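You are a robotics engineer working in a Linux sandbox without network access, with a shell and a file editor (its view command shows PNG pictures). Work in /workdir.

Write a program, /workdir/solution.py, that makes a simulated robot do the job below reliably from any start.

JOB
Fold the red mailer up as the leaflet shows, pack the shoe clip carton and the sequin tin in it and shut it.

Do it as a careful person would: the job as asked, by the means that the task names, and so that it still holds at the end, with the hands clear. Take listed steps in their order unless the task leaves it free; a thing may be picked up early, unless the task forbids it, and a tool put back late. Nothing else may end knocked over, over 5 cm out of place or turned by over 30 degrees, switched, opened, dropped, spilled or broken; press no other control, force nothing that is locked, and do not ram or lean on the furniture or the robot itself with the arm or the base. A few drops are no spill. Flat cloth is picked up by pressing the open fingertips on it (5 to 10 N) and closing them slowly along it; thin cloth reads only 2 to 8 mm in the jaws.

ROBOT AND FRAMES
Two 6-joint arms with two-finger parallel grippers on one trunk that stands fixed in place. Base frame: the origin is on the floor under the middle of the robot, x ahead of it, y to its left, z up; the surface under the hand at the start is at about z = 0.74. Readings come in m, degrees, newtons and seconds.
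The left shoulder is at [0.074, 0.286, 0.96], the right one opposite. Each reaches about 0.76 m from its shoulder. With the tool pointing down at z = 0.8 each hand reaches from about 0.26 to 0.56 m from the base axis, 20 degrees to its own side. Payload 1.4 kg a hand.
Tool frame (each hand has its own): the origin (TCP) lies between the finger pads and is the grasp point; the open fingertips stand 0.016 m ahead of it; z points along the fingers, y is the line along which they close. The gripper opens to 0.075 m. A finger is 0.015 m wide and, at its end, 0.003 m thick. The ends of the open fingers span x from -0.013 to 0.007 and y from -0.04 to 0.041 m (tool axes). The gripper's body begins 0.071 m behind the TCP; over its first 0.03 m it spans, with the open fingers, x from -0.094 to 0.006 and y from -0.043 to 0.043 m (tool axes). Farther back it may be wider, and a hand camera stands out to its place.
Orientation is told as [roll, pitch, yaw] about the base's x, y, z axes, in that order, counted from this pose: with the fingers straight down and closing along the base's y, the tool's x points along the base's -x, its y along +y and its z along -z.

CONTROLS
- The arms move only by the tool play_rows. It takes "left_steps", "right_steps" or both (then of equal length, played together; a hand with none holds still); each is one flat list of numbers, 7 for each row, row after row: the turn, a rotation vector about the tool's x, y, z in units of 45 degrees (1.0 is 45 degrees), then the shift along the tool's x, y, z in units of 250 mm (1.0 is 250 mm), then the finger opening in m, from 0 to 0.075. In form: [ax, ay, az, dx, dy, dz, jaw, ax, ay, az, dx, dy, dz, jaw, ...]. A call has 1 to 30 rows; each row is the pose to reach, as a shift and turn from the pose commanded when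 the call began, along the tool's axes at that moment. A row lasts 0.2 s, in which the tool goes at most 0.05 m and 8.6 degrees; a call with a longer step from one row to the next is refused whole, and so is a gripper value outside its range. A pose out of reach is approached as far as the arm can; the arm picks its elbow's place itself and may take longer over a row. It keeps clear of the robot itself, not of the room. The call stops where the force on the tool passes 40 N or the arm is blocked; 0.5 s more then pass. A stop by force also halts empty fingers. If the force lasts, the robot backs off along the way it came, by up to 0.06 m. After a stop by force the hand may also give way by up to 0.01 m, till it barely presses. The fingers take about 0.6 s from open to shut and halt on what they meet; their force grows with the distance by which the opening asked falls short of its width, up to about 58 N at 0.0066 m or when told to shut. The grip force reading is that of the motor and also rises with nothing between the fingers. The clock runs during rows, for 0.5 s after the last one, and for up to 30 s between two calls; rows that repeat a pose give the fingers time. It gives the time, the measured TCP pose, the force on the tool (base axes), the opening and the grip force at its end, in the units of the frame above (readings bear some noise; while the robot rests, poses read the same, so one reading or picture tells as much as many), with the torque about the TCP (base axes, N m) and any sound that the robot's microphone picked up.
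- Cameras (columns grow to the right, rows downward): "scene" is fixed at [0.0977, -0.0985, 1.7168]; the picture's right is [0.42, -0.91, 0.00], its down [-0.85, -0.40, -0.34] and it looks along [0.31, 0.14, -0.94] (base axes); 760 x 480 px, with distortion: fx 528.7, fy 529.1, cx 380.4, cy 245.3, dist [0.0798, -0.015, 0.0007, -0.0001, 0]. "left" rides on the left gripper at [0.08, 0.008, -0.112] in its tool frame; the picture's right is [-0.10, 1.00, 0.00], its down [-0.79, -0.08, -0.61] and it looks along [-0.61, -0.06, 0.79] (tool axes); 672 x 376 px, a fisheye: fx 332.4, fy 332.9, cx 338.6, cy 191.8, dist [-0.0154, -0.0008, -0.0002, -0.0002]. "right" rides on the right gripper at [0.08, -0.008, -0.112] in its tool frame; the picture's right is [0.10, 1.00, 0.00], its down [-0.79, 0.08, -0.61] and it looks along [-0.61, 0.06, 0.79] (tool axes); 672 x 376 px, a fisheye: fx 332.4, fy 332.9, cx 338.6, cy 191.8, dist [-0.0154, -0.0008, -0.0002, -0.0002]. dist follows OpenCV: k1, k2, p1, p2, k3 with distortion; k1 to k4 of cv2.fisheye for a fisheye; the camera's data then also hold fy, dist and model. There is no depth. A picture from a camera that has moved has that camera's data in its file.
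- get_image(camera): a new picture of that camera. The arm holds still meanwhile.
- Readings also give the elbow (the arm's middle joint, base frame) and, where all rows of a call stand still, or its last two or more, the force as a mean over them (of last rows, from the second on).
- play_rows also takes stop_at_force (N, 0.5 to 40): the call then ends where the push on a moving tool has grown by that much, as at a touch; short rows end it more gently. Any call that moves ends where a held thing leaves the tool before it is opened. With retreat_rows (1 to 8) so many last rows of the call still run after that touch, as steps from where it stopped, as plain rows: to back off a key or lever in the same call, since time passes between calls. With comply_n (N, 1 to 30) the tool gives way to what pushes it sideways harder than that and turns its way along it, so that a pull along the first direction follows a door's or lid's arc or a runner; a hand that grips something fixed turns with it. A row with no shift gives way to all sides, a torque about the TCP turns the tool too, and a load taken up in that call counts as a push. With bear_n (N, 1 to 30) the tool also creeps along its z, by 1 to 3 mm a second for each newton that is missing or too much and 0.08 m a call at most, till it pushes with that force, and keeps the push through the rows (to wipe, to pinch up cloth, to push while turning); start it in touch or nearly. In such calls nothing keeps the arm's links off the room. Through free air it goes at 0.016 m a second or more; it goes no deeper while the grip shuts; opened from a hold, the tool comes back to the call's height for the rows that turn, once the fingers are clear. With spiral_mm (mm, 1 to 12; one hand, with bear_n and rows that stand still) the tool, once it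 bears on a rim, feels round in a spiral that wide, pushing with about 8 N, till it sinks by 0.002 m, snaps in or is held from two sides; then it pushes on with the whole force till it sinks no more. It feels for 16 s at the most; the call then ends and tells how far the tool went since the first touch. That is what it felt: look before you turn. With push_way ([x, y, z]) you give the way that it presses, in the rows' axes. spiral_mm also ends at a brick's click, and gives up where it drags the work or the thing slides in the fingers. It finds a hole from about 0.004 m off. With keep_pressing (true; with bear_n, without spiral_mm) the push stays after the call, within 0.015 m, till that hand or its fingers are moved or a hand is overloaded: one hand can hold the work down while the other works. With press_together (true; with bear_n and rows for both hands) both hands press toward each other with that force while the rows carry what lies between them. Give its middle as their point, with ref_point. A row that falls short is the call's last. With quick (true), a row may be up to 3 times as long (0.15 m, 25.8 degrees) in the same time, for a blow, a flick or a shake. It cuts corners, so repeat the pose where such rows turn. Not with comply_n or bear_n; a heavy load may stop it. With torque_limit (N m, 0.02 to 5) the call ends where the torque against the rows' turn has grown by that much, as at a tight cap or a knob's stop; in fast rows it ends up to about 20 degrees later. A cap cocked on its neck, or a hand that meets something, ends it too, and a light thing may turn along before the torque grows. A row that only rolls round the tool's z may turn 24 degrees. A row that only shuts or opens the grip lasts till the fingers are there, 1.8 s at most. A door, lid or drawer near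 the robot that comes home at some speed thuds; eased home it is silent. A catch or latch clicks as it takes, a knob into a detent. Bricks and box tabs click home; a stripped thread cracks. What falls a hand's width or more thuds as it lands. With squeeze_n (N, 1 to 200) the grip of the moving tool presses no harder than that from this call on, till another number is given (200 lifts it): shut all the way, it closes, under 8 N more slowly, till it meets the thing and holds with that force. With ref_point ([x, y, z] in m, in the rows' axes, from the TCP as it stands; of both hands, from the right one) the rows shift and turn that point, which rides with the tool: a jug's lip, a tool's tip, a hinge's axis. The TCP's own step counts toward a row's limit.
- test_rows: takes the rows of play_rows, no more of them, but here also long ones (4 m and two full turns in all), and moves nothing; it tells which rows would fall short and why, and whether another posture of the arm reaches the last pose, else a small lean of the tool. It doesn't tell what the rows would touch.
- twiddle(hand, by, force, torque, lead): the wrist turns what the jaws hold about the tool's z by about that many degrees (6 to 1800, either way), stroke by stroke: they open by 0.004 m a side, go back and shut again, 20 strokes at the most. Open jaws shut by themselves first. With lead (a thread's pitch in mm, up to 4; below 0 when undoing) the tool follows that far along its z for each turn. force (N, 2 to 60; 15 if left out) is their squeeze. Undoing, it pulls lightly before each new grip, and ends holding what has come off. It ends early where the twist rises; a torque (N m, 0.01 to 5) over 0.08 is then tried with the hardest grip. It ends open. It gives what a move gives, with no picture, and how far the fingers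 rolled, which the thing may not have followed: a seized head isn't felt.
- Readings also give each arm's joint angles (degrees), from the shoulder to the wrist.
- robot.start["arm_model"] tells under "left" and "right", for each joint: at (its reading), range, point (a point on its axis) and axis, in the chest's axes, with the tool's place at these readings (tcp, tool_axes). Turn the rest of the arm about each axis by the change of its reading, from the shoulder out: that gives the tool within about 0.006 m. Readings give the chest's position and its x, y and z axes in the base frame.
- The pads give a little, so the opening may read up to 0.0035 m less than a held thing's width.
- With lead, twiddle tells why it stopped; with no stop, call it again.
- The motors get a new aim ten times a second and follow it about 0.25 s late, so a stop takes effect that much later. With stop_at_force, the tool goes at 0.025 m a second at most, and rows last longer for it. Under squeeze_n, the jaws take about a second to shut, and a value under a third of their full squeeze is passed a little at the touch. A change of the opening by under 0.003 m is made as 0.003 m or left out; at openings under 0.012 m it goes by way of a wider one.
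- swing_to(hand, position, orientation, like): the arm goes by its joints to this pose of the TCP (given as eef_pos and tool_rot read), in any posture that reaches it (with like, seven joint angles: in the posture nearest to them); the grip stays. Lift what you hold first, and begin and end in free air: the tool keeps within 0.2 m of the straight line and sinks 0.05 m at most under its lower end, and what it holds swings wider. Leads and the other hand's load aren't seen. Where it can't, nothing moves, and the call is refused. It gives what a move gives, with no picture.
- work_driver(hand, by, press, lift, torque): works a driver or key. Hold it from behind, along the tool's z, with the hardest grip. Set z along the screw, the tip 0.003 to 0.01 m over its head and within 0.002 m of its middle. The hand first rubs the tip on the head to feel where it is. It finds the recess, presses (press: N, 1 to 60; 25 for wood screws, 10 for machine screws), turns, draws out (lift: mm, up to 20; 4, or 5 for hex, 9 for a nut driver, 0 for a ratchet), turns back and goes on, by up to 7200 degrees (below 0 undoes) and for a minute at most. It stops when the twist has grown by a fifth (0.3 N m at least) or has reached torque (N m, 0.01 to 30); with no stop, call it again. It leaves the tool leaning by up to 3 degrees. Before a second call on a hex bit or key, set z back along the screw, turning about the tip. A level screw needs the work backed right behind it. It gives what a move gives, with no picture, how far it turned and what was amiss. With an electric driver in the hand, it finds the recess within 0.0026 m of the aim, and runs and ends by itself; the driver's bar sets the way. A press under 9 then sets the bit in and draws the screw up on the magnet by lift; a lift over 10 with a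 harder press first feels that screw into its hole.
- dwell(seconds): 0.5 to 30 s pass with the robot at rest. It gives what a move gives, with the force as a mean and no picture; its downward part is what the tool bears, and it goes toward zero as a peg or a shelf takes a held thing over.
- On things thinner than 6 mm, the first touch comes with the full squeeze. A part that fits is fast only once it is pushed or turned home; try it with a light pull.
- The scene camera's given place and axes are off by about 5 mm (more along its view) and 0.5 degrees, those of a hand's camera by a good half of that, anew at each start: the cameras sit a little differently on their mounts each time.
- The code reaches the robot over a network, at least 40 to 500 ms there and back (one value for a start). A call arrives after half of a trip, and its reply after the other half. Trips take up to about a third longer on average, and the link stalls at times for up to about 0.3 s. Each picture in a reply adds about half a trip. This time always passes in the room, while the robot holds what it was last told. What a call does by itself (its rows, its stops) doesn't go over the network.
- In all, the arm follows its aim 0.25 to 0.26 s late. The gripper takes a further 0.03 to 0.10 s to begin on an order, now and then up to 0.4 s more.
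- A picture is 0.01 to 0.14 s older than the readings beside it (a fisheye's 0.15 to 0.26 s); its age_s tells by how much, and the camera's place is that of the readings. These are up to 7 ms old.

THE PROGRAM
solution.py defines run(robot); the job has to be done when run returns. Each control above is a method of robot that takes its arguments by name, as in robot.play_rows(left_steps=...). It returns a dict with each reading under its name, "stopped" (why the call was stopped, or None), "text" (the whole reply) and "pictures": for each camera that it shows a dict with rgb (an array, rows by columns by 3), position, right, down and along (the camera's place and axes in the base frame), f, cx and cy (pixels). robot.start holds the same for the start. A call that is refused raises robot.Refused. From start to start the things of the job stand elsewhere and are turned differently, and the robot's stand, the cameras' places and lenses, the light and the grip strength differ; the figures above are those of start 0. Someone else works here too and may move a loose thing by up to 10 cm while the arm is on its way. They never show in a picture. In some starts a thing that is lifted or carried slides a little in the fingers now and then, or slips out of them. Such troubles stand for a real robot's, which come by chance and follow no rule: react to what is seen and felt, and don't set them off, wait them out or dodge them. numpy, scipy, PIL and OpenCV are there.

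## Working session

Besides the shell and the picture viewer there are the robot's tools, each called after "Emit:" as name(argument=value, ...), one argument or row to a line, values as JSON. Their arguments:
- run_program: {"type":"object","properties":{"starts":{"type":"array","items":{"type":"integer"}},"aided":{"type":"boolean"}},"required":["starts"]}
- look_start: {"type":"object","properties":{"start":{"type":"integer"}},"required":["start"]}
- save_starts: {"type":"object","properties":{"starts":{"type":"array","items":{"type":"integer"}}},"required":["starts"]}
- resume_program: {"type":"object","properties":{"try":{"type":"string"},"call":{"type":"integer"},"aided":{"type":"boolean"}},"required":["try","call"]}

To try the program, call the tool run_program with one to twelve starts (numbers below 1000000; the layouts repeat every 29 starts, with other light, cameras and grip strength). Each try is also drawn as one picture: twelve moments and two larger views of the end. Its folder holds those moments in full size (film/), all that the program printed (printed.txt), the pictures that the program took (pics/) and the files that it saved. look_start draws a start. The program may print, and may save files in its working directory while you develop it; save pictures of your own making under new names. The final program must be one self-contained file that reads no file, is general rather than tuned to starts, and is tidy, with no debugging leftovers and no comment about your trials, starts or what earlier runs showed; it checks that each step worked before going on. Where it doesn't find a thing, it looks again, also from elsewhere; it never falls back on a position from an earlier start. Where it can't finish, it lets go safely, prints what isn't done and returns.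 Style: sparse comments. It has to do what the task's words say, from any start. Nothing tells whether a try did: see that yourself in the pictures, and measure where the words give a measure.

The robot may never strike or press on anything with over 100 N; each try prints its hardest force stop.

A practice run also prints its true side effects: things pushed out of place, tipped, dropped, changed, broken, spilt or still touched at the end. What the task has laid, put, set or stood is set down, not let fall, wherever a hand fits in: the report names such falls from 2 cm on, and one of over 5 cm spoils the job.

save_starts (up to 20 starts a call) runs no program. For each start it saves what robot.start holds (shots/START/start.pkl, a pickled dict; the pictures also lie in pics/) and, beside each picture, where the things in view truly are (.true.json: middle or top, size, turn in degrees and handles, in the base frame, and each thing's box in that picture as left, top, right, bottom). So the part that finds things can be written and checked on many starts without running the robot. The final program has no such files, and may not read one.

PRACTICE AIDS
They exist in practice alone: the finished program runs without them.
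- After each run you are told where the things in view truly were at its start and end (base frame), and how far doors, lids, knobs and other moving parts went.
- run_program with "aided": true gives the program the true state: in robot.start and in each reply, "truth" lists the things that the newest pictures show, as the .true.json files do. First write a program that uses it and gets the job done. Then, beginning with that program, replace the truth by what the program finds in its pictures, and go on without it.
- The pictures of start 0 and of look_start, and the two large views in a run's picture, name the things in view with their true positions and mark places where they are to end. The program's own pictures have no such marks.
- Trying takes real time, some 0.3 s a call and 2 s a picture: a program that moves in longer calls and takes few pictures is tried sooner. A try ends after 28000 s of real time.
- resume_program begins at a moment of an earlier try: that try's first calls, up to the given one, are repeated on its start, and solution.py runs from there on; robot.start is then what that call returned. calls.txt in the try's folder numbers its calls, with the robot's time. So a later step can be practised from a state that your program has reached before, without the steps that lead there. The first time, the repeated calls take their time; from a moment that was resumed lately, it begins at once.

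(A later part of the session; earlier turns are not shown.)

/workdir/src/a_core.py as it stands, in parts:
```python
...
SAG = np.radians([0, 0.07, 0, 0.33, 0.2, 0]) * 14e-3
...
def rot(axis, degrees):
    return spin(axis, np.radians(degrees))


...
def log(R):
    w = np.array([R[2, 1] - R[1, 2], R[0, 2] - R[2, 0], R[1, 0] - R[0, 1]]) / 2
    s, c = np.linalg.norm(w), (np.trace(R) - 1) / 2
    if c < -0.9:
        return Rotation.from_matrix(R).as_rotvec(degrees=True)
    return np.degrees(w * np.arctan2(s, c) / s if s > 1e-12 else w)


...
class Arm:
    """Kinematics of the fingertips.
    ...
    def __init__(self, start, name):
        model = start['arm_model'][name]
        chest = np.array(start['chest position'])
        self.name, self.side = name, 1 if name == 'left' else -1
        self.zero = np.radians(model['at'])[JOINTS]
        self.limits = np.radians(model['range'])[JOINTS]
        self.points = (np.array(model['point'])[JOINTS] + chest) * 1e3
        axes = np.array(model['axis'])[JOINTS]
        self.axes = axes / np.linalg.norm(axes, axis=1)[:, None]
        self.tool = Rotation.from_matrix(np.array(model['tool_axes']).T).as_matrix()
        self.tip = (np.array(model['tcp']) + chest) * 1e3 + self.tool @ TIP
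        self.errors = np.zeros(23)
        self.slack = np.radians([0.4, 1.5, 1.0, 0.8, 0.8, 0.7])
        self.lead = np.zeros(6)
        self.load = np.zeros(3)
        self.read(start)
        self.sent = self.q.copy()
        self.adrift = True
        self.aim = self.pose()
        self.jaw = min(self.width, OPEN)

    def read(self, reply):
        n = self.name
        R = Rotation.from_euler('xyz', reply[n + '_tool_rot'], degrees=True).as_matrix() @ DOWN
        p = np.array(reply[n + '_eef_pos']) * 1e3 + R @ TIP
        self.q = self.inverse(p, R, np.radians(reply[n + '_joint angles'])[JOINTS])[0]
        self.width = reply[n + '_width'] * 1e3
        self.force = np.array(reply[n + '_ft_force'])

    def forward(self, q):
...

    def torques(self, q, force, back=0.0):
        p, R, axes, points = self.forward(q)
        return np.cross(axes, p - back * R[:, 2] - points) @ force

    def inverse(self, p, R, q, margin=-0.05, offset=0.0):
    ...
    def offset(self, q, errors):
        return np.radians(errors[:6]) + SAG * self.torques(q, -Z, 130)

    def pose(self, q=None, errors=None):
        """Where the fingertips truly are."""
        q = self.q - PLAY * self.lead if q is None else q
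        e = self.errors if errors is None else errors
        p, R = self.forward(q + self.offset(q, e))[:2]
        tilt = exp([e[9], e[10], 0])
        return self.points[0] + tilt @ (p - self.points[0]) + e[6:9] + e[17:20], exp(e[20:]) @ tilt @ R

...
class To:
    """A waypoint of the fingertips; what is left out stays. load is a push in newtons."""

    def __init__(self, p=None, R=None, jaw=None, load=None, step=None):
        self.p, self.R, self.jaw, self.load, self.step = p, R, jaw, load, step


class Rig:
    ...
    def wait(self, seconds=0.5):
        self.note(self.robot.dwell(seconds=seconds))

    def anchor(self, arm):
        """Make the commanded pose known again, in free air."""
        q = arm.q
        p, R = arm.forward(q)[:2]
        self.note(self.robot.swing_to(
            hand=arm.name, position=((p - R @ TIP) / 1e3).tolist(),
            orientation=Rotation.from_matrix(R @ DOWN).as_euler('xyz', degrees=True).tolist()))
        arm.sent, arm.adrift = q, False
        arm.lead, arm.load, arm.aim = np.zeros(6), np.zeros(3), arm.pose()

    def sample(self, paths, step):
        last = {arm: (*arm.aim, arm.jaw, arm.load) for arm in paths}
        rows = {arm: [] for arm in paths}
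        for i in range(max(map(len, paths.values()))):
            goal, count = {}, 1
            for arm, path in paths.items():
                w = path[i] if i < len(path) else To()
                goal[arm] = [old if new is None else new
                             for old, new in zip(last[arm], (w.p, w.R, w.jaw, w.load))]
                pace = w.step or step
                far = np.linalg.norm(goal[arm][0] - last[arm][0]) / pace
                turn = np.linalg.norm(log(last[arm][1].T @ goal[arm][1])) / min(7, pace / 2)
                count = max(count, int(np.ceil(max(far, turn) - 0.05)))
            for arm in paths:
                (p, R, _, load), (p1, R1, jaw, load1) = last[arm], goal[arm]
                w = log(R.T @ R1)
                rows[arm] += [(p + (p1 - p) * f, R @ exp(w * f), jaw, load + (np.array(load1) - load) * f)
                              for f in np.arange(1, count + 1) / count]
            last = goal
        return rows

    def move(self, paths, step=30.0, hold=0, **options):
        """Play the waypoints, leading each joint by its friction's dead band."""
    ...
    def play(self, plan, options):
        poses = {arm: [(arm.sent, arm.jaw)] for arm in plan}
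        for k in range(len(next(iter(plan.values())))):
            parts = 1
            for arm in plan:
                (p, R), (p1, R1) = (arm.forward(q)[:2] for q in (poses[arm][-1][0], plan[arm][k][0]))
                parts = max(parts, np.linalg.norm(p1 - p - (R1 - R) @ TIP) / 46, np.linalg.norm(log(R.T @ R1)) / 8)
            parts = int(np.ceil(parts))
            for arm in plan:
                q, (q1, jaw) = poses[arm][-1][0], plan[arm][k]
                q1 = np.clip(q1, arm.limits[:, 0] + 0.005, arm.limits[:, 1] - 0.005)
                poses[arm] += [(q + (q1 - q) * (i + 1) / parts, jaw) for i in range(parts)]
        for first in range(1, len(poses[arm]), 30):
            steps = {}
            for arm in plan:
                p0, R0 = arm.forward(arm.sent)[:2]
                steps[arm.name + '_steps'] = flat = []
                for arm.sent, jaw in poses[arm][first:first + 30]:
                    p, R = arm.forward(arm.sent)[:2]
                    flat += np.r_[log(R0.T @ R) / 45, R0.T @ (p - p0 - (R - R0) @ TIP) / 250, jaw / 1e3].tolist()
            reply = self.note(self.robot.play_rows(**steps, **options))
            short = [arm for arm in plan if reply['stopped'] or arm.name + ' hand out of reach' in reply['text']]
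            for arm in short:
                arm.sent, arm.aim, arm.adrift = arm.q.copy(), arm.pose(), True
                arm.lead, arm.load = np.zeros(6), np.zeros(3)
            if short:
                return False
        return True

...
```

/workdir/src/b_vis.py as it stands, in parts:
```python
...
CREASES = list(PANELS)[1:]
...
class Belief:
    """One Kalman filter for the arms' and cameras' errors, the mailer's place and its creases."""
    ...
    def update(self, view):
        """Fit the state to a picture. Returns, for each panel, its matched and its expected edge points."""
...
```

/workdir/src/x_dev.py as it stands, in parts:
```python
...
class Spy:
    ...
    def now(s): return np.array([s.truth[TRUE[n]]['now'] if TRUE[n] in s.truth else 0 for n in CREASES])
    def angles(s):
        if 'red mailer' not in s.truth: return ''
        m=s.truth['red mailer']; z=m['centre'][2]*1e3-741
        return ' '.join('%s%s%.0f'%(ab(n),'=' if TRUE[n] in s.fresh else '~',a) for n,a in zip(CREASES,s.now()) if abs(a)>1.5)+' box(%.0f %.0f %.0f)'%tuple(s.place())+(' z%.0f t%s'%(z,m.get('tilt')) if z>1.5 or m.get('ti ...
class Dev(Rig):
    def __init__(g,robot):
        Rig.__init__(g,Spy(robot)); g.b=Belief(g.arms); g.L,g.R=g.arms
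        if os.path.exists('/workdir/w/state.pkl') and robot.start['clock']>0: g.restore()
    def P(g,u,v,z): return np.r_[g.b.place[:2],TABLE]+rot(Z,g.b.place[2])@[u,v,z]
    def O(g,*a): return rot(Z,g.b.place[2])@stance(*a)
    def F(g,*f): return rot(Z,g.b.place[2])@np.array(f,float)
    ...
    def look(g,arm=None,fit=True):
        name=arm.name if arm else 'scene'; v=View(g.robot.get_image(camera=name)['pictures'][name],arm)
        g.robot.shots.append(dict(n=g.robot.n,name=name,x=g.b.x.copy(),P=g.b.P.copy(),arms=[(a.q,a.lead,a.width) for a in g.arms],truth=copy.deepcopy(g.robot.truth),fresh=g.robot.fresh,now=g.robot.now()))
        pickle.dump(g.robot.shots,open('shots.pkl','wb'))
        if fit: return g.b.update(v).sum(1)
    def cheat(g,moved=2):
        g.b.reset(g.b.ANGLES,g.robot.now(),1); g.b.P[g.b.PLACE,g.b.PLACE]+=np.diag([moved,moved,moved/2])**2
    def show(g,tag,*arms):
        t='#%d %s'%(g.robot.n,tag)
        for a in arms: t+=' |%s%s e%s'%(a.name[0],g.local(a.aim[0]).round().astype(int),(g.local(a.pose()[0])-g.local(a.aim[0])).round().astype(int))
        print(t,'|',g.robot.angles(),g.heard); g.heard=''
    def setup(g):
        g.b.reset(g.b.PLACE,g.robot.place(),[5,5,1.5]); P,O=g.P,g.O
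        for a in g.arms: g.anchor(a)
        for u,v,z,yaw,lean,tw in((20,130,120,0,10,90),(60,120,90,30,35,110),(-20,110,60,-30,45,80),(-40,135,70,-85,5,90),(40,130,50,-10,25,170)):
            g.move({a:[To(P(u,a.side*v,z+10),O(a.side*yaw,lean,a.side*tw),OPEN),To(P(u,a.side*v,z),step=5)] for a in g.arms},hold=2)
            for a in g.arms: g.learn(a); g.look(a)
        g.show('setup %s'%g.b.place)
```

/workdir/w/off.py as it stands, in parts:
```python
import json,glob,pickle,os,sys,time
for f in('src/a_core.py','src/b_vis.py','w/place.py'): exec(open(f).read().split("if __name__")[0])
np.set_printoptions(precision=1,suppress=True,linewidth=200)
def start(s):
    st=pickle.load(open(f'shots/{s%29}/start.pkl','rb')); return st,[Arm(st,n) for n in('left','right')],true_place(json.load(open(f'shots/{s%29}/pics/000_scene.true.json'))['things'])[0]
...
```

View /workdir/start0/pics/000_scene.png

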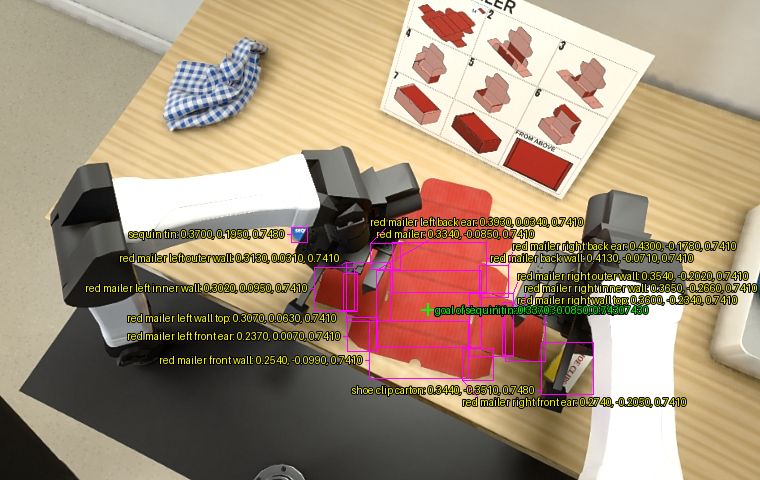

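```bash
cd /workdir; cat runs/017_start9/printed.txt | cut -c1-400; python - <<'E'
import json
d=json.load(open('shots/9/pics/000_scene.true.json'))
for t in d['things']: print({k:v for k,v in t.items() if k!='box'})
E
```

```text
#17 setup [381.2  32.6   5.2] |  box(381 36 5) 
#19 down |l[-79  11   1] e[-1 -1  0] |r[ -74 -142    0] e[1 1 1] |  box(381 35 5) left hand out of reach, approached as far as the arm can: row 19 (row 19: the arm would meet the robot's body; short by 0.007 m and 2.0 degrees)
#20 in |r[ -74 -135    0] e[0 2 1] |  box(381 35 5) 
#21 up6 |r[ -74 -135    5] e[-1  2  0] | rfe=7 box(381 35 5) 
#22 up14 |r[ -74 -134   12] e[-1  2  1] | rfe=16 box(381 35 5) 
#23 up25 |r[ -74 -131   21] e[-1 11  3] | rfe=6 box(381 35 5) 
#24 up40 |r[ -74 -124   32] e[-1 15  2] | rfe=6 box(381 35 5) 
#25 to45 |r[ -74 -114   26] e[-3  9  1] | rfe=6 box(381 35 5) 
#26 rest |r[ -74 -123    2] e[-2  5  2] |  box(381 35 5) 
#27 to75 |r[-74 -98  37] e[3 7 1] | rfe=5 box(381 35 5) 
#28 rest |r[ -74 -121   15] e[ 0 -1 -1] | rfe=5 box(381 35 5) 
#29 later | rfe=5 box(381 35 5) 
#30 to100 |r[-74 -81  39] e[ 0 10 -1] | rfe=5 box(381 35 5) 
#31 rest |r[ -74 -112   29] e[-3  3 -2] | rfe=5 box(381 35 5) 
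#32 to115 |r[-74 -72  37] e[ 3  7 -2] | rfe=5 box(381 35 5) 
#33 rest |r[ -74 -104   35] e[ 0 -1 -3] | rfe=5 box(381 35 5) 
#34 to130 |r[-74 -63  32] e[-2  8 -2] | rfe=5 box(381 35 5) 
#35 rest |r[-74 -95  38] e[-3  2 -3] | rfe=5 box(381 35 5) 
#36 later | rfe=5 box(381 35 5) 
#37 to145 |r[-74 -56  26] e[ 1  5 -3] | rfe=5 box(381 35 5) 
#38 rest |r[-74 -91  39] e[-1 -1 -2] | rfe=5 box(381 35 5) 
#39 to160 |r[-74 -50  17] e[-3  5 -5] | rfe=5 box(381 35 5) 
#40 rest |r[-74 -91  39] e[-2  2 -3] | rfe=5 box(381 35 5) 
#43 later | rfe=5 box(381 35 5) 
{'name': 'red mailer', 'centre': [0.381, 0.036, 0.741], 'size': [0.176, 0.103, 0.003], 'yaw': -85.0, 'tilt': 0, 'foot_top_z': [0.74, 0.743]}
{'name': 'shoe clip carton', 'centre': [0.395, -0.337, 0.748], 'size': [0.095, 0.048, 0.017], 'yaw': -159.0, 'tilt': 0, 'foot_top_z': [0.74, 0.757]}
{'name': 'red mailer inside', 'top': [0.385, 0.037, 0.743], 'size': [0.132, 0.076], 'yaw': -85.0}
{'name': 'sequin tin', 'centre': [0.462, 0.338, 0.748], 'size': [0.053, 0.053, 0.017], 'yaw': -87.0, 'tilt': 0, 'foot_top_z': [0.74, 0.757]}
{'name': 'red mailer right front ear', 'centre': [0.311, -0.078, 0.741], 'handles': [[0.316, -0.094, 0.741]], 'moves': 'turns', 'axis': [-1.0, -0.09, 0.0], 'pivot': [0.307, -0.055, 0.741], 'now': -0.0, 'shut_open': [90.0, 0.0]}
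{'name': 'red mailer right outer wall', 'centre': [0.391, -0.081, 0.741], 'moves': 'turns', 'axis': [-1.0, -0.09, 0.0], 'pivot': [0.389, -0.052, 0.741], 'now': -0.0, 'shut_open': [90.0, 0.0]}
{'name': 'red mailer right wall top', 'centre': [0.394, -0.114, 0.741], 'moves': 'turns', 'axis': [-1.0, -0.09, 0.0], 'pivot': [0.394, -0.11, 0.741], 'now': -0.0, 'shut_open': [90.0, 0.0]}
{'name': 'red mailer front wall', 'centre': [0.301, 0.029, 0.741], 'moves': 'turns', 'axis': [-0.09, 1.0, 0.0], 'pivot': [0.33, 0.032, 0.741], 'now': 0.0, 'shut_open': [90.0, 0.0]}
{'name': 'red mailer right inner wall', 'centre': [0.397, -0.146, 0.741], 'handles': [[0.399, -0.167, 0.741]], 'moves': 'turns', 'axis': [-1.0, -0.09, 0.0], 'pivot': [0.394, -0.117, 0.741], 'now': -0.0, 'shut_open': [90.0, 0.0]}
{'name': 'red mailer right back ear', 'centre': [0.47, -0.064, 0.741], 'handles': [[0.467, -0.081, 0.741]], 'moves': 'turns', 'axis': [-1.0, -0.09, 0.0], 'pivot': [0.47, -0.041, 0.741], 'now': 0.0, 'shut_open': [90.0, 0.0]}
{'name': 'red mailer left front ear', 'centre': [0.293, 0.137, 0.741], 'handles': [[0.295, 0.154, 0.741]], 'moves': 'turns', 'axis': [1.0, 0.09, 0.0], 'pivot': [0.292, 0.114, 0.741], 'now': -0.0, 'shut_open': [90.0, 0.0]}
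{'name': 'red mailer left outer wall', 'centre': [0.371, 0.154, 0.741], 'moves': 'turns', 'axis': [1.0, 0.09, 0.0], 'pivot': [0.373, 0.124, 0.741], 'now': -0.0, 'shut_open': [90.0, 0.0]}
{'name': 'red mailer left wall top', 'centre': [0.368, 0.187, 0.741], 'moves': 'turns', 'axis': [1.0, 0.09, 0.0], 'pivot': [0.368, 0.183, 0.741], 'now': -0.0, 'shut_open': [90.0, 0.0]}
{'name': 'red mailer left inner wall', 'centre': [0.365, 0.219, 0.741], 'handles': [[0.363, 0.24, 0.741]], 'moves': 'turns', 'axis': [1.0, 0.09, 0.0], 'pivot': [0.368, 0.19, 0.741], 'now': -0.0, 'shut_open': [90.0, 0.0]}
{'name': 'red mailer back wall', 'centre': [0.462, 0.043, 0.741], 'moves': 'turns', 'axis': [0.09, -1.0, 0.0], 'pivot': [0.432, 0.041, 0.741], 'now': -0.0, 'shut_open': [90.0, 0.0]}
{'name': 'red mailer left back ear', 'centre': [0.451, 0.15, 0.741], 'handles': [[0.446, 0.167, 0.741]], 'moves': 'turns', 'axis': [1.0, 0.09, 0.0], 'pivot': [0.455, 0.128, 0.741], 'now': 0.0, 'shut_open': [90.0, 0.0]}
```

```bash
cd /workdir; python - <<'E'
import re
s=open('src/a_core.py').read()
s=s.replace('''    def torques(self, q, force, back=0.0):
        p, R, axes, points = self.forward(q)
        return np.cross(axes, p - back * R[:, 2] - points) @ force
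''','''    def torques(self, q, load):
        p, _, axes, points = self.forward(q)
        return np.cross(axes, p - points) @ load[:3] + axes @ load[3:]
''')
s=s.replace('''        return np.radians(errors[:6]) + SAG * self.torques(q, -Z, 130)
''','''        p, R, axes, points = self.forward(q)
        return np.radians(errors[:6]) - SAG * np.cross(axes, p - 130 * R[:, 2] - points)[:, 2]
''')
s=s.replace("self.load = np.zeros(3)","self.load = np.zeros(6)").replace("np.zeros(6), np.zeros(3), arm.pose()","np.zeros(6), np.zeros(6), arm.pose()").replace("arm.lead, arm.load = np.zeros(6), np.zeros(3)","arm.lead, arm.load = np.zeros(6), np.zeros(6)")
s=s.replace('''    """A waypoint of the fingertips; what is left out stays. load is a push in newtons."""

    def __init__(self, p=None, R=None, jaw=None, load=None, step=None):
        self.p, self.R, self.jaw, self.load, self.step = p, R, jaw, load, step
''','''    """A waypoint of the fingertips; what is left out stays. load is a push, or a push and a moment."""

    def __init__(self, p=None, R=None, jaw=None, load=None, step=None):
        self.p, self.R, self.jaw, self.step = p, R, jaw, step
        self.load = None if load is None else np.r_[load, np.zeros(6)][:6]
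''')
s=s.replace("(np.array(load1) - load)","(load1 - load)")
s=s.replace("        self.force = np.array(reply[n + '_ft_force'])","        self.force, self.grip = np.array(reply[n + '_ft_force']), reply[n + '_grasp_force']")
open('src/a_core.py','w').write(s)
s=open('src/x_dev.py').read()
s=s.replace('''        Rig.__init__(g,Spy(robot)); g.b=Belief(g.arms); g.L,g.R=g.arms
        if os.path.exists('/workdir/w/state.pkl') and robot.start['clock']>0: g.restore()
''','''        g.resumed=robot.start['clock']>0
        if g.resumed: g.restore(Spy(robot))
        else: Rig.__init__(g,Spy(robot)); g.b=Belief(g.arms); g.L,g.R=g.arms
    def save(g):
        pickle.dump(dict(arms=[a.__dict__ for a in g.arms],x=g.b.x,P=g.b.P,truth=g.robot.truth,n=g.robot.n,clock=g.robot.clock),open('state_%d.pkl'%g.robot.n,'wb'))
    def restore(g,spy):
        import base64; s=pickle.loads(base64.b64decode(STATE)); g.robot=spy; spy.n=s['n']; spy.truth={**s['truth'],**spy.truth}; g.heard=''
        g.left,g.right=g.L,g.R=g.arms=[Arm.__new__(Arm) for _ in 'lr']
        for a,d in zip(g.arms,s['arms']): a.__dict__.update(d)
        g.b=Belief(g.arms); g.b.x[:]=s['x']; g.b.P=s['P']
        if abs(s['clock']-spy.clock)>.3: print('CLOCK',s['clock'],spy.clock)
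''')
s=s.replace("print(t,'|',g.robot.angles(),g.heard); g.heard=''","print(t,'|',g.robot.angles(),g.heard[:150]); g.heard=''; g.save()")
open('src/x_dev.py','w').write(s)
E
cat > mk <<'E'
cat src/a_core.py src/b_vis.py src/x_dev.py $1 > solution.py
[ -n "$2" ] && echo "STATE='$(base64 -w0 runs/$2_*/state_$3.pkl)'" >> solution.py
python -m py_compile solution.py
E
cat > w/e13.py <<'E'
def run(robot):
    g=Dev(robot); g.setup(); L,R=g.arms; P,O=g.P,g.O
    U=-74; N=18
    def roll(phi,w,vin=-62,jaw=None,N=N):
        Rt=O(0,phi,90); d=-w/2*Rt[:,1]; f=-N*Z
        return To(P(U,vin,2.7)+d,Rt,jaw,np.r_[f,np.cross(-d,f)*(0.7 if phi<0 else 1)])
    w=roll(-2,75)
    g.move({L:[To(P(-40,230,150),O(0,10,90))],R:[To(w.p+30*Z,w.R,75),To(w.p+8*Z,step=6),To(w.p,step=4),w]},hold=1); g.look(R); g.show('down',R)
    def show(t): g.show('%s w%.1f g%.1f roll%.1f'%(t,R.width,R.grip,-log(R.pose()[1]@O(0,0,0).T)[0]),R)
    g.move({R:[roll(-2,71,jaw=0)]},hold=6,squeeze_n=8); show('sq')
    for phi in(1,4,8,12,16,20,25):
        g.move({R:[roll(phi,R.width)]},3,hold=1); show('r%d'%phi)
    g.look(R,0)
    g.move({R:[To(jaw=R.width+10),To(load=0*Z),To(R.aim[0]+30*Z)]},hold=1); show('off')
E
./mk w/e13.py
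```

```text
(no output)
```

Emit:
run_program(
  starts=[9],
  aided=true,
)

```text
start 9: the program ran to its end; ended at 49 s after 29 calls; force stops 0; side effects: mailer front is still touched; picture: runs/018_start9/film.png
truly, at the start (base frame, m): red mailer middle [0.381, 0.036, 0.741], turned -85.0 degrees; shoe clip carton middle [0.395, -0.337, 0.748], turned -159.0 degrees; red mailer inside top [0.385, 0.037, 0.743], turned -85.0 degrees; sequin tin middle [0.462, 0.338, 0.748], turned -87.0 degrees; red mailer right front ear middle [0.311, -0.078, 0.741], turned to -0.0 degrees (shut 90.0, open 0.0); red mailer right outer wall middle [0.391, -0.081, 0.741], turned to -0.0 degrees (shut 90.0, open 0.0); red mailer right wall top middle [0.394, -0.114, 0.741], turned to -0.0 degrees (shut 90.0, open 0.0); red mailer front wall middle [0.301, 0.029, 0.741], turned to 0.0 degrees (shut 90.0, open 0.0); red mailer right inner wall middle [0.397, -0.146, 0.741], turned to -0.0 degrees (shut 90.0, open 0.0); red mailer right back ear middle [0.47, -0.064, 0.741], turned to 0.0 degrees (shut 90.0, open 0.0); red mailer left front ear middle [0.293, 0.137, 0.741], turned to -0.0 degrees (shut 90.0, open 0.0); red mailer left outer wall middle [0.371, 0.154, 0.741], turned to -0.0 degrees (shut 90.0, open 0.0); red mailer left wall top middle [0.368, 0.187, 0.741], turned to -0.0 degrees (shut 90.0, open 0.0); red mailer left inner wall middle [0.365, 0.219, 0.741], turned to -0.0 degrees (shut 90.0, open 0.0); red mailer back wall middle [0.462, 0.043, 0.741], turned to -0.0 degrees (shut 90.0, open 0.0); red mailer left back ear middle [0.451, 0.15, 0.741], turned to 0.0 degrees (shut 90.0, open 0.0)
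truly, at the end (base frame, m): red mailer middle [0.381, 0.038, 0.742], turned -85.0 degrees; shoe clip carton middle [0.395, -0.337, 0.748], turned -159.0 degrees; red mailer inside top [0.385, 0.038, 0.743], turned -85.0 degrees; sequin tin middle [0.462, 0.338, 0.748], turned -87.0 degrees; red mailer right front ear middle [0.31, -0.075, 0.748], turned to 16.2 degrees (shut 90.0, open 0.0); red mailer right outer wall middle [0.391, -0.08, 0.742], turned to 0.0 degrees (shut 90.0, open 0.0); red mailer front wall middle [0.301, 0.031, 0.741], turned to 0.0 degrees (shut 90.0, open 0.0); red mailer right wall top middle [0.393, -0.113, 0.742], turned to -0.0 degrees (shut 90.0, open 0.0); red mailer right inner wall middle [0.396, -0.144, 0.742], turned to -0.0 degrees (shut 90.0, open 0.0); red mailer right back ear middle [0.469, -0.063, 0.742], turned to 0.0 degrees (shut 90.0, open 0.0); red mailer left inner wall middle [0.367, 0.22, 0.742], turned to -0.0 degrees (shut 90.0, open 0.0); red mailer back wall middle [0.462, 0.044, 0.742], turned to -0.0 degrees (shut 90.0, open 0.0); red mailer left wall top middle [0.369, 0.188, 0.742], turned to -0.0 degrees (shut 90.0, open 0.0); red mailer left outer wall middle [0.372, 0.155, 0.742], turned to 0.0 degrees (shut 90.0, open 0.0); red mailer left front ear middle [0.293, 0.139, 0.742], turned to 0.0 degrees (shut 90.0, open 0.0); red mailer right lid wing middle [0.549, -0.048, 0.742], turned to 0.0 degrees (shut 90.0, open 0.0)
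truly, parts that move: red mailer right front ear turns from 90 (shut) to 0 (open) degrees: -0 at the start, -0 to 40 on the way, 16.2 at the end; red mailer right outer wall turns from 90 (shut) to 0 (open) degrees: -0 at the start, -0 to 0.1 on the way, 0 at the end; red mailer right wall top turns from 90 (shut) to 0 (open) degrees: -0 at the start, -0 to -0 on the way, -0 at the end; red mailer front wall turns from 90 (shut) to 0 (open) degrees: 0 at the start, 0 to 0 on the way, 0 at the end; red mailer right inner wall turns from 90 (shut) to 0 (open) degrees: -0 at the start, -0 to -0 on the way, -0 at the end; red mailer right back ear turns from 90 (shut) to 0 (open) degrees: 0 at the start, 0 to 0 on the way, 0 at the end; red mailer left front ear turns from 90 (shut) to 0 (open) degrees: -0 at the start, -0 to -0 on the way, 0 at the end; red mailer left outer wall turns from 90 (shut) to 0 (open) degrees: -0 at the start, -0 to -0 on the way, 0 at the end
#17 setup [381.2  32.6   5.2] |  box(381 36 5) 
#19 down |r[-74 -99   1] e[0 0 1] |  box(381 36 5) 
#20 sq w69.1 g10.4 roll-1.8 |r[-74 -97   1] e[0 0 1] |  box(381 36 5) 
#21 r1 w69.1 g10.3 roll0.4 |r[-74 -97   3] e[0 0 1] | rfe=4 box(381 36 5) 
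#22 r4 w68.8 g9.2 roll3.5 |r[-74 -96   5] e[0 0 1] | rfe=8 box(381 36 5) 
#23 r8 w68.5 g6.6 roll7.7 |r[-74 -96   7] e[0 1 2] | rfe=15 box(381 36 5) 
#24 r12 w67.9 g4.3 roll11.1 |r[-74 -96  10] e[0 1 1] | rfe=20 box(381 36 5) 
#25 r16 w67.3 g6.1 roll15.1 |r[-74 -95  12] e[0 2 2] | rfe=26 box(381 36 5) 
#26 r20 w66.0 g7.5 roll19.3 |r[-74 -94  14] e[0 2 2] | rfe=33 box(381 36 5) 
#27 r25 w64.2 g4.2 roll24.4 |r[-74 -92  17] e[-1  3  2] | rfe=40 box(381 36 5) 
#29 off w74.4 g0.1 roll26.1 |r[-76 -97  22] e[0 1 1] | rfe=16 box(381 38 5) right hand out of reach, approached as far as the arm can: row 1 (row 1: the arm can't take that pose from this posture; short by 0.0 m and 5.0 degree
```

```bash
cd /workdir; cat > w/e14.py <<'E'
def run(robot):
    g=Dev(robot); L,R=g.arms; P,O=g.P,g.O
    U=-74; now=lambda:g.robot.now()[CREASES.index('right front ear')]
    g.anchor(R); g.move({R:[To(R.aim[0]+40*Z),To(P(U,-150,60),O(0,25,-90),0)]}); g.cheat(); g.look(R); g.show('clear',R)
    hold=[To(P(U+6,15,40),O(0,45,80),0),To(P(U+6,15,10),step=6),To(P(U+6,15,3),step=4),To(load=-12*Z)]
    def arc(t,r=38,d=3,f=0):
        lean=np.interp(t,[20,80],[25,0]); t=np.radians(t)
        return To(P(U,-85-r*np.cos(t)-d*np.sin(t),max(1,1.4+r*np.sin(t)-d*np.cos(t))),O(0,lean,-90),0,g.F(0,f*np.sin(t),f*np.cos(t)))
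    g.move({L:hold,R:[To(P(U,-142,10)),To(P(U,-142,1),step=4),To(P(U,-126,1),step=4)]},hold=1); g.show('down',L,R)
    last=15
    for t in(30,45,60,75,90,105,120,135,150,165):
        g.move({R:[arc(a,40,f=2) for a in np.linspace(last,t,5)[1:]]},8,hold=1); g.show('to%d'%t,R)
        last=max(min(t-50,95),5)
        g.move({R:[arc(a,40) for a in np.linspace(t,last,5)[1:]]},10,hold=1); g.show('rest')
        if t in(75,135): g.wait(8); g.show('later')
    g.move({R:[To(P(U,-150,70))]}); g.look(R,0); g.wait(20); g.show('later')
E
./mk w/e14.py 018 29
```

```text
(no output)
```

Emit:
resume_program(
  try="runs/018_start9",
  call=29,
  aided=true,
)

```text
start 9: the program ran to its end; ended at 149 s after 29 calls; force stops 0; side effects: mailer front is still touched; picture: runs/019_start9/film.png
truly, at the start (base frame, m): red mailer middle [0.381, 0.036, 0.741], turned -85.0 degrees; shoe clip carton middle [0.395, -0.337, 0.748], turned -159.0 degrees; red mailer inside top [0.385, 0.037, 0.743], turned -85.0 degrees; sequin tin middle [0.462, 0.338, 0.748], turned -87.0 degrees; red mailer right front ear middle [0.311, -0.078, 0.741], turned to -0.0 degrees (shut 90.0, open 0.0); red mailer right outer wall middle [0.391, -0.081, 0.741], turned to -0.0 degrees (shut 90.0, open 0.0); red mailer right wall top middle [0.394, -0.114, 0.741], turned to -0.0 degrees (shut 90.0, open 0.0); red mailer front wall middle [0.301, 0.029, 0.741], turned to 0.0 degrees (shut 90.0, open 0.0); red mailer right inner wall middle [0.397, -0.146, 0.741], turned to -0.0 degrees (shut 90.0, open 0.0); red mailer right back ear middle [0.47, -0.064, 0.741], turned to 0.0 degrees (shut 90.0, open 0.0); red mailer left front ear middle [0.293, 0.137, 0.741],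 turned to -0.0 degrees (shut 90.0, open 0.0); red mailer left outer wall middle [0.371, 0.154, 0.741], turned to -0.0 degrees (shut 90.0, open 0.0); red mailer left wall top middle [0.368, 0.187, 0.741], turned to -0.0 degrees (shut 90.0, open 0.0); red mailer left inner wall middle [0.365, 0.219, 0.741], turned to -0.0 degrees (shut 90.0, open 0.0); red mailer back wall middle [0.462, 0.043, 0.741], turned to -0.0 degrees (shut 90.0, open 0.0); red mailer left back ear middle [0.451, 0.15, 0.741], turned to 0.0 degrees (shut 90.0, open 0.0)
truly, at the end (base frame, m): red mailer middle [0.381, 0.037, 0.742], turned -85.0 degrees; shoe clip carton middle [0.395, -0.337, 0.748], turned -159.0 degrees; red mailer inside top [0.385, 0.038, 0.743], turned -85.0 degrees; sequin tin middle [0.462, 0.338, 0.748], turned -87.0 degrees; red mailer front wall middle [0.301, 0.031, 0.741], turned to 0.0 degrees (shut 90.0, open 0.0); red mailer left front ear middle [0.293, 0.138, 0.741], turned to 0.0 degrees (shut 90.0, open 0.0); red mailer right front ear middle [0.309, -0.053, 0.764], turned to 92.1 degrees (shut 90.0, open 0.0); red mailer right wall top middle [0.393, -0.113, 0.742], turned to -0.0 degrees (shut 90.0, open 0.0); red mailer right inner wall middle [0.396, -0.145, 0.742], turned to -0.0 degrees (shut 90.0, open 0.0); red mailer left outer wall middle [0.372, 0.155, 0.742], turned to 0.0 degrees (shut 90.0, open 0.0); red mailer right outer wall middle [0.391, -0.08, 0.742], turned to 0.0 degrees (shut 90.0, open 0.0); red mailer left wall top middle [0.369, 0.188, 0.742], turned to -0.0 degrees (shut 90.0, open 0.0); red mailer back wall middle [0.462, 0.044, 0.742], turned to -0.0 degrees (shut 90.0, open 0.0); red mailer left back ear middle [0.452,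 0.151, 0.742], turned to -0.0 degrees (shut 90.0, open 0.0); red mailer left inner wall middle [0.366, 0.22, 0.742], turned to -0.0 degrees (shut 90.0, open 0.0); red mailer right back ear middle [0.469, -0.063, 0.742], turned to -0.0 degrees (shut 90.0, open 0.0)
truly, parts that move: red mailer right front ear turns from 90 (shut) to 0 (open) degrees: -0 at the start, -0 to 171.3 on the way, 92.1 at the end; red mailer right outer wall turns from 90 (shut) to 0 (open) degrees: -0 at the start, -0 to 0.1 on the way, 0 at the end; red mailer right wall top turns from 90 (shut) to 0 (open) degrees: -0 at the start, -0 to -0 on the way, -0 at the end; red mailer front wall turns from 90 (shut) to 0 (open) degrees: 0 at the start, 0 to 0 on the way, 0 at the end; red mailer right inner wall turns from 90 (shut) to 0 (open) degrees: -0 at the start, -0 to -0 on the way, -0 at the end; red mailer right back ear turns from 90 (shut) to 0 (open) degrees: 0 at the start, 0 to 0 on the way, -0 at the end; red mailer left front ear turns from 90 (shut) to 0 (open) degrees: -0 at the start, -0 to -0 on the way, 0 at the end; red mailer left outer wall turns from 90 (shut) to 0 (open) degrees: -0 at the start, -0 to -0 on the way, 0 at the end
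#32 clear |r[ -71 -149   60] e[-1 -3  0] | rfe=16 box(381 38 5) 
#33 down |l[-68  15   3] e[-4  2 -2] |r[ -74 -126    1] e[ -2 -13   3] | rfe=16 box(381 37 5) 
#34 to30 |r[ -74 -121   19] e[-3  1  2] | rfe=36 box(381 37 5) 
#35 rest | rfe=15 box(381 37 5) 
#36 to45 |r[ -74 -115   28] e[-4  1  2] | rfe=50 box(381 37 5) 
#37 rest | rfe=23 box(381 37 5) 
#38 to60 |r[ -74 -108   35] e[0 4 2] | rfe=66 box(381 37 5) 
#39 rest | rfe=31 box(381 37 5) 
#40 to75 |r[-74 -98  39] e[0 7 1] | rfe=84 box(381 37 5) 
#41 rest | rfe=42 box(381 37 5) 
#42 later | rfe=42 box(381 37 5) 
#43 to90 |r[-74 -88  41] e[0 5 0] | rfe=93 box(381 37 5) 
#44 rest | rfe=47 box(381 37 5) 
#45 to105 |r[-74 -78  41] e[-1  4 -1] | rfe=106 box(381 37 5) 
#46 rest | rfe=54 box(381 37 5) 
#47 to120 |r[-74 -68  38] e[-1  3 -2] | rfe=122 box(381 37 5) 
#48 rest | rfe=67 box(381 37 5) 
#49 to135 |r[-74 -59  32] e[ 0  2 -3] | rfe=138 box(381 37 5) 
#50 rest | rfe=82 box(381 37 5) 
#51 later | rfe=81 box(381 37 5) 
#52 to150 |r[-74 -52  24] e[-3  3 -4] | rfe=157 box(381 37 5) 
#53 rest | rfe=94 box(381 37 5) 
#54 to165 |r[-74 -47  15] e[-1 -1 -4] | rfe=171 box(381 37 5) 
#55 rest | rfe=92 box(381 37 5) 
#58 later | rfe=92 box(381 37 5)
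```

```bash
cd /workdir; cat > w/e15.py <<'E'
def run(robot):
    g=Dev(robot); L,R=g.arms; P,O=g.P,g.O
    U=-74
    def arc(t,r=40,d=3,f=0):
        lean=np.interp(t,[20,80],[25,0])*(d>0); t=np.radians(t)
        return To(P(U,-85-r*np.cos(t)-d*np.sin(t),max(1,1.4+r*np.sin(t)-d*np.cos(t))),O(0,lean,-90),0,g.F(0,f*np.sin(t),f*np.cos(t)))
    def go(a,b,**k): g.move({R:[arc(t,**k) for t in np.linspace(a,b,6)[1:]]},9,hold=1)
    go(25,80,f=1.5); g.show('to',R); g.wait(30); g.show('held',R); go(80,25); g.show('rest',R)
    go(25,165,f=2); g.show('to',R); g.move({R:[To(P(U,-50,6),load=-8*Z)]},5,hold=3); g.show('flat',R); g.wait(15); go(165,70); g.show('rest',R)
    g.move({R:[To(P(U,-110,70)),To(P(U,-65,70)),To(P(U,-65,35))]},15); g.show('over',R)
    for t in(75,50,25,3):
        go(110,t,d=-3,f=-1); g.show('back%d'%t,R); go(t,115,d=-3); g.show('rest')
E
./mk w/e15.py 019 41
```

```text
(no output)
```

Emit:
resume_program(
  try="runs/019_start9",
  call=41,
  aided=true,
)

```text
start 9: the program ran to its end; ended at 164 s after 16 calls; force stops 0; side effects: mailer front is still touched; picture: runs/020_start9/film.png
truly, at the start (base frame, m): red mailer middle [0.381, 0.036, 0.741], turned -85.0 degrees; shoe clip carton middle [0.395, -0.337, 0.748], turned -159.0 degrees; red mailer inside top [0.385, 0.037, 0.743], turned -85.0 degrees; sequin tin middle [0.462, 0.338, 0.748], turned -87.0 degrees; red mailer right front ear middle [0.311, -0.078, 0.741], turned to -0.0 degrees (shut 90.0, open 0.0); red mailer right outer wall middle [0.391, -0.081, 0.741], turned to -0.0 degrees (shut 90.0, open 0.0); red mailer right wall top middle [0.394, -0.114, 0.741], turned to -0.0 degrees (shut 90.0, open 0.0); red mailer front wall middle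 [0.301, 0.029, 0.741], turned to 0.0 degrees (shut 90.0, open 0.0); red mailer right inner wall middle [0.397, -0.146, 0.741], turned to -0.0 degrees (shut 90.0, open 0.0); red mailer right back ear middle [0.47, -0.064, 0.741], turned to 0.0 degrees (shut 90.0, open 0.0); red mailer left front ear middle [0.293, 0.137, 0.741], turned to -0.0 degrees (shut 90.0, open 0.0); red mailer left outer wall middle [0.371, 0.154, 0.741], turned to -0.0 degrees (shut 90.0, open 0.0); red mailer left wall top middle [0.368, 0.187, 0.741], turned to -0.0 degrees (shut 90.0, open 0.0); red mailer left inner wall middle [0.365, 0.219, 0.741], turned to -0.0 degrees (shut 90.0, open 0.0); red mailer back wall middle [0.462, 0.043, 0.741], turned to -0.0 degrees (shut 90.0, open 0.0); red mailer left back ear middle [0.451, 0.15, 0.741], turned to 0.0 degrees (shut 90.0, open 0.0)
truly, at the end (base frame, m): red mailer middle [0.381, 0.037, 0.742], turned -85.0 degrees; shoe clip carton middle [0.395, -0.337, 0.748], turned -159.0 degrees; red mailer inside top [0.385, 0.038, 0.743], turned -85.0 degrees; sequin tin middle [0.462, 0.338, 0.748], turned -87.0 degrees; red mailer front wall middle [0.301, 0.031, 0.741], turned to 0.0 degrees (shut 90.0, open 0.0); red mailer right front ear middle [0.31, -0.073, 0.753], turned to 30.3 degrees (shut 90.0, open 0.0); red mailer left front ear middle [0.293, 0.138, 0.742], turned to 0.0 degrees (shut 90.0, open 0.0); red mailer right outer wall middle [0.391, -0.08, 0.742], turned to 0.0 degrees (shut 90.0, open 0.0); red mailer left outer wall middle [0.372, 0.155, 0.742], turned to 0.0 degrees (shut 90.0, open 0.0); red mailer right wall top middle [0.393, -0.113, 0.742], turned to -0.0 degrees (shut 90.0, open 0.0); red mailer left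 wall top middle [0.369, 0.188, 0.742], turned to -0.0 degrees (shut 90.0, open 0.0); red mailer right inner wall middle [0.396, -0.145, 0.742], turned to -0.0 degrees (shut 90.0, open 0.0); red mailer back wall middle [0.462, 0.044, 0.742], turned to -0.0 degrees (shut 90.0, open 0.0); red mailer right back ear middle [0.469, -0.063, 0.742], turned to -0.0 degrees (shut 90.0, open 0.0); red mailer left back ear middle [0.452, 0.151, 0.742], turned to -0.0 degrees (shut 90.0, open 0.0); red mailer left inner wall middle [0.366, 0.22, 0.742], turned to -0.0 degrees (shut 90.0, open 0.0)
truly, parts that move: red mailer right front ear turns from 90 (shut) to 0 (open) degrees: -0 at the start, -0 to 172 on the way, 30.3 at the end; red mailer right outer wall turns from 90 (shut) to 0 (open) degrees: -0 at the start, -0 to -0 on the way, 0 at the end; red mailer right wall top turns from 90 (shut) to 0 (open) degrees: -0 at the start, -0 to -0 on the way, -0 at the end; red mailer front wall turns from 90 (shut) to 0 (open) degrees: 0 at the start, 0 to 0 on the way, 0 at the end; red mailer right inner wall turns from 90 (shut) to 0 (open) degrees: -0 at the start, -0 to -0 on the way, -0 at the end; red mailer right back ear turns from 90 (shut) to 0 (open) degrees: 0 at the start, 0 to 0 on the way, -0 at the end; red mailer left front ear turns from 90 (shut) to 0 (open) degrees: -0 at the start, -0 to -0 on the way, 0 at the end; red mailer left outer wall turns from 90 (shut) to 0 (open) degrees: -0 at the start, -0 to -0 on the way, 0 at the end
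#42 to |r[-74 -95  40] e[0 5 2] | rfe=85 box(381 37 5) 
#43 held |r[-74 -95  40] e[0 5 2] | rfe=85 box(381 37 5) 
#44 rest |r[ -74 -123   16] e[-2 -2 -3] | rfe=48 box(381 37 5) 
#45 to |r[-74 -47  15] e[ 0 -1 -4] | rfe=171 box(381 37 5) 
#46 flat |r[-74 -50   6] e[0 1 4] | rfe=172 box(381 37 5) 
#48 rest |r[ -74 -101   38] e[-1 -1 -2] | rfe=104 box(381 37 5) 
#49 over |r[-74 -65  35] e[-2 -1 -1] | rfe=98 box(381 37 5) 
#50 back75 |r[-74 -92  41] e[-1 -5 -3] | rfe=61 box(381 37 5) 
#51 rest | rfe=84 box(381 37 5) 
#52 back50 |r[ -74 -108   34] e[-3 -2 -3] | rfe=40 box(381 37 5) 
#53 rest | rfe=72 box(381 37 5) 
#54 back25 |r[ -74 -120   21] e[-1 -5 -3] | rfe=16 box(381 37 5) 
#55 rest | rfe=47 box(381 37 5) 
#56 back3 |r[ -74 -125    6] e[-2  1 -1] |  box(381 37 5) 
#57 rest | rfe=30 box(381 37 5)
```

```bash
cd /workdir; cat >> src/x_dev.py <<'E'
    def pry(g,pin,bearing,yaw,phi,w,N=18,jaw=None):
        e=g.F(np.cos(np.radians(bearing)),np.sin(np.radians(bearing)),0); T=rot(np.cross(e,Z),phi); d=w/2*T@e; f=-N*Z
        return To(g.P(*pin,2.7)+d,T@g.O(yaw,0,0),jaw,np.r_[f,np.cross(-d,f)*(0.7 if phi<0 else 1)])
E
cat > w/e16.py <<'E'
def run(robot):
    g=Dev(robot); L,R=g.arms; P,O=g.P,g.O
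    pin=(36.5,-95)
    roll=lambda phi,w,**k:g.pry(pin,0,90,phi,w,**k)
    w=roll(-2,75)
    g.move({L:[To(P(-40,230,150),O(0,10,90))],R:[To(w.p+40*Z,w.R,75),To(w.p+25*Z,step=6)]},hold=1); g.look(R)
    w=roll(-2,75)
    g.move({R:[To(w.p+8*Z,step=6),To(w.p,step=4),w]},hold=1); g.show('down',R)
    def show(t): g.show('%s w%.1f g%.1f roll%.1f'%(t,R.width,R.grip,-log(R.pose()[1]@O(90,0,0).T)[1]),R)
    g.move({R:[roll(-2,71,jaw=0)]},hold=6,squeeze_n=9); show('sq')
    for phi in(2,6,12,20,30,40,50,58):
        g.move({R:[roll(phi,R.width)]},4,hold=1); show('r%d'%phi)
    g.look(None,0)
    g.move({L:[To(P(60,40,170),O(0,20,135),0),To(P(95,30,110))]},20); g.show('over',L)
    for u,z in(125,80),(135,55),(145,30):
        g.move({L:[To(P(u,30,z),load=g.F(1,0,-1))]},8,hold=1); g.show('push',L); g.look(L,0); g.show('')
    g.move({L:[To(P(95,30,130),load=0*Z)]},20); g.look(None,0); g.show('off',L)
E
./mk w/e16.py 018 17
```

```text
(no output)
```

Emit:
resume_program(
  try="runs/018_start9",
  call=17,
  aided=true,
)

```text
start 9: the program ran to its end; ended at 66 s after 22 calls; force stops 0; side effects: mailer is still touched; mailer right side is still touched; picture: runs/021_start9/film.png
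truly, at the start (base frame, m): red mailer middle [0.381, 0.036, 0.741], turned -85.0 degrees; shoe clip carton middle [0.395, -0.337, 0.748], turned -159.0 degrees; red mailer inside top [0.385, 0.037, 0.743], turned -85.0 degrees; sequin tin middle [0.462, 0.338, 0.748], turned -87.0 degrees; red mailer right front ear middle [0.311, -0.078, 0.741], turned to -0.0 degrees (shut 90.0, open 0.0); red mailer right outer wall middle [0.391, -0.081, 0.741], turned to -0.0 degrees (shut 90.0, open 0.0); red mailer right wall top middle [0.394, -0.114, 0.741], turned to -0.0 degrees (shut 90.0, open 0.0); red mailer front wall middle [0.301, 0.029, 0.741], turned to 0.0 degrees (shut 90.0, open 0.0); red mailer right inner wall middle [0.397, -0.146, 0.741], turned to -0.0 degrees (shut 90.0, open 0.0); red mailer right back ear middle [0.47, -0.064, 0.741], turned to 0.0 degrees (shut 90.0, open 0.0); red mailer left front ear middle [0.293, 0.137, 0.741], turned to -0.0 degrees (shut 90.0, open 0.0); red mailer left outer wall middle [0.371, 0.154, 0.741], turned to -0.0 degrees (shut 90.0, open 0.0); red mailer left wall top middle [0.368, 0.187, 0.741], turned to -0.0 degrees (shut 90.0, open 0.0); red mailer left inner wall middle [0.365, 0.219, 0.741], turned to -0.0 degrees (shut 90.0, open 0.0); red mailer back wall middle [0.462, 0.043, 0.741], turned to -0.0 degrees (shut 90.0, open 0.0); red mailer left back ear middle [0.451, 0.15, 0.741], turned to 0.0 degrees (shut 90.0, open 0.0)
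truly, at the end (base frame, m): red mailer middle [0.389, 0.037, 0.742], turned -84.0 degrees; shoe clip carton middle [0.395, -0.337, 0.748], turned -159.0 degrees; red mailer inside top [0.393, 0.038, 0.743], turned -84.0 degrees; sequin tin middle [0.462, 0.338, 0.748], turned -87.0 degrees; red mailer right outer wall middle [0.402, -0.08, 0.741], turned to 0.1 degrees (shut 90.0, open 0.0); red mailer right back ear middle [0.48, -0.061, 0.742], turned to 1.0 degrees (shut 90.0, open 0.0); red mailer right wall top middle [0.405, -0.113, 0.741], turned to 0.1 degrees (shut 90.0, open 0.0); red mailer right inner wall middle [0.408, -0.144, 0.742], turned to 0.0 degrees (shut 90.0, open 0.0); red mailer right front ear middle [0.321, -0.078, 0.742], turned to 0.2 degrees (shut 90.0, open 0.0); red mailer back wall middle [0.47, 0.046, 0.742], turned to 0.0 degrees (shut 90.0, open 0.0); red mailer front wall middle [0.309, 0.029, 0.742], turned to -0.0 degrees (shut 90.0, open 0.0); red mailer right lid wing middle [0.559, -0.044, 0.742], turned to 0.1 degrees (shut 90.0, open 0.0); red mailer left back ear middle [0.457, 0.152, 0.742], turned to -0.0 degrees (shut 90.0, open 0.0); red mailer lid middle [0.549, 0.054, 0.742], turned to -0.0 degrees (shut 90.0, open 0.0); red mailer left lid wing middle [0.539, 0.152, 0.742], turned to -0.0 degrees (shut 90.0, open 0.0); red mailer left outer wall middle [0.377, 0.155, 0.742], turned to -0.1 degrees (shut 90.0, open 0.0)
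truly, parts that move: red mailer right front ear turns from 90 (shut) to 0 (open) degrees: -0 at the start, -0 to 0.2 on the way, 0.2 at the end; red mailer right outer wall turns from 90 (shut) to 0 (open) degrees: -0 at the start, -0 to 0.1 on the way, 0.1 at the end; red mailer right wall top turns from 90 (shut) to 0 (open) degrees: -0 at the start, -0 to 0.1 on the way, 0.1 at the end; red mailer front wall turns from 90 (shut) to 0 (open) degrees: 0 at the start, 0 to 0 on the way, -0 at the end; red mailer right inner wall turns from 90 (shut) to 0 (open) degrees: -0 at the start, -0 to -0 on the way, 0 at the end; red mailer right back ear turns from 90 (shut) to 0 (open) degrees: 0 at the start, 0 to 1 on the way, 1 at the end; red mailer left front ear turns from 90 (shut) to 0 (open) degrees: -0 at the start, -0 to -0 on the way, -0 at the end; red mailer left outer wall turns from 90 (shut) to 0 (open) degrees: -0 at the start, -0.1 to -0 on the way, -0.1 at the end
CLOCK 25.5 26.7
#20 down |r[ 74 -95   1] e[-2  3 -1] |  box(381 36 5) 
#21 sq w71.0 g10.3 roll-2.6 |r[ 72 -95   1] e[-2  2 -3] |  box(381 36 5) 
#22 r2 w71.0 g10.0 roll1.5 |r[ 72 -95   4] e[-3  2 -3] | ba=5 box(381 36 5) 
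#23 r6 w70.7 g8.5 roll5.1 |r[ 72 -95   6] e[-4  1 -3] | ba=9 box(381 36 5) 
#24 r12 w56.4 g0.1 roll10.4 |r[ 71 -95  10] e[-9  1 -5] |  box(382 37 5) 
#25 r20 w24.5 g0.0 roll17.8 |r[ 63 -95  12] e[-11   1  -8] |  box(387 37 6) 
#26 r30 w0.0 g6.7 roll28.5 |r[ 47 -95   9] e[-4  1 -9] |  box(391 37 6) 
#27 r40 w0.0 g6.7 roll38.9 |r[ 37 -95   3] e[ 3 -1 -5] |  box(390 37 6) 
#28 r50 w0.0 g6.8 roll49.9 |r[ 37 -95   3] e[ 4  0 -4] |  box(390 37 6) 
#29 r58 w0.0 g6.6 roll57.5 |r[ 37 -95   3] e[ 4  0 -4] |  box(390 37 6) 
#31 over |l[ 95  30 110] e[-5  2 -2] |  box(390 37 6) 
#32 push |l[125  30  80] e[ 1  3 -3] |  box(390 37 6) 
#33  |  box(390 37 6) 
#34 push |l[135  30  55] e[ 1  3 -3] |  box(389 37 6) 
#35  |  box(389 37 6) 
#36 push |l[145  30  30] e[ 2  4 -2] |  box(389 37 6) 
#37  |  box(389 37 6) 
#39 off |l[ 95  30 130] e[ 2  0 -3] |  box(389 37 6)
```

```bash
cd /workdir; ls runs/021_start9/film runs/021_start9/pics; sed -n 17,30p runs/021_start9/calls.txt | cut -c1-200
```

```text
runs/021_start9/film:
00_0s.png
01_6s.png
02_15s.png
03_26s.png
04_31s.png
05_37s.png
06_43s.png
07_49s.png
08_52s.png
09_63s.png
10_66s.png
11_66s.png

runs/021_start9/pics:
022_right.json
022_right.png
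025_right.json
025_right.png
039_scene.json
039_scene.png
043_left.json
043_left.png
045_left.json
045_left.png
047_left.json
047_left.png
050_scene.json
050_scene.png
17 26.7 s get_image
18 31.1 s play_rows
19 31.5 s get_image
20 34.4 s play_rows
21 36.6 s play_rows
22 38.1 s play_rows
23 39.5 s play_rows
24 41.2 s play_rows
25 43.1 s play_rows
26 45.2 s play_rows
27 47.2 s play_rows
28 49.4 s play_rows
29 51.3 s play_rows
30 51.7 s get_image
```

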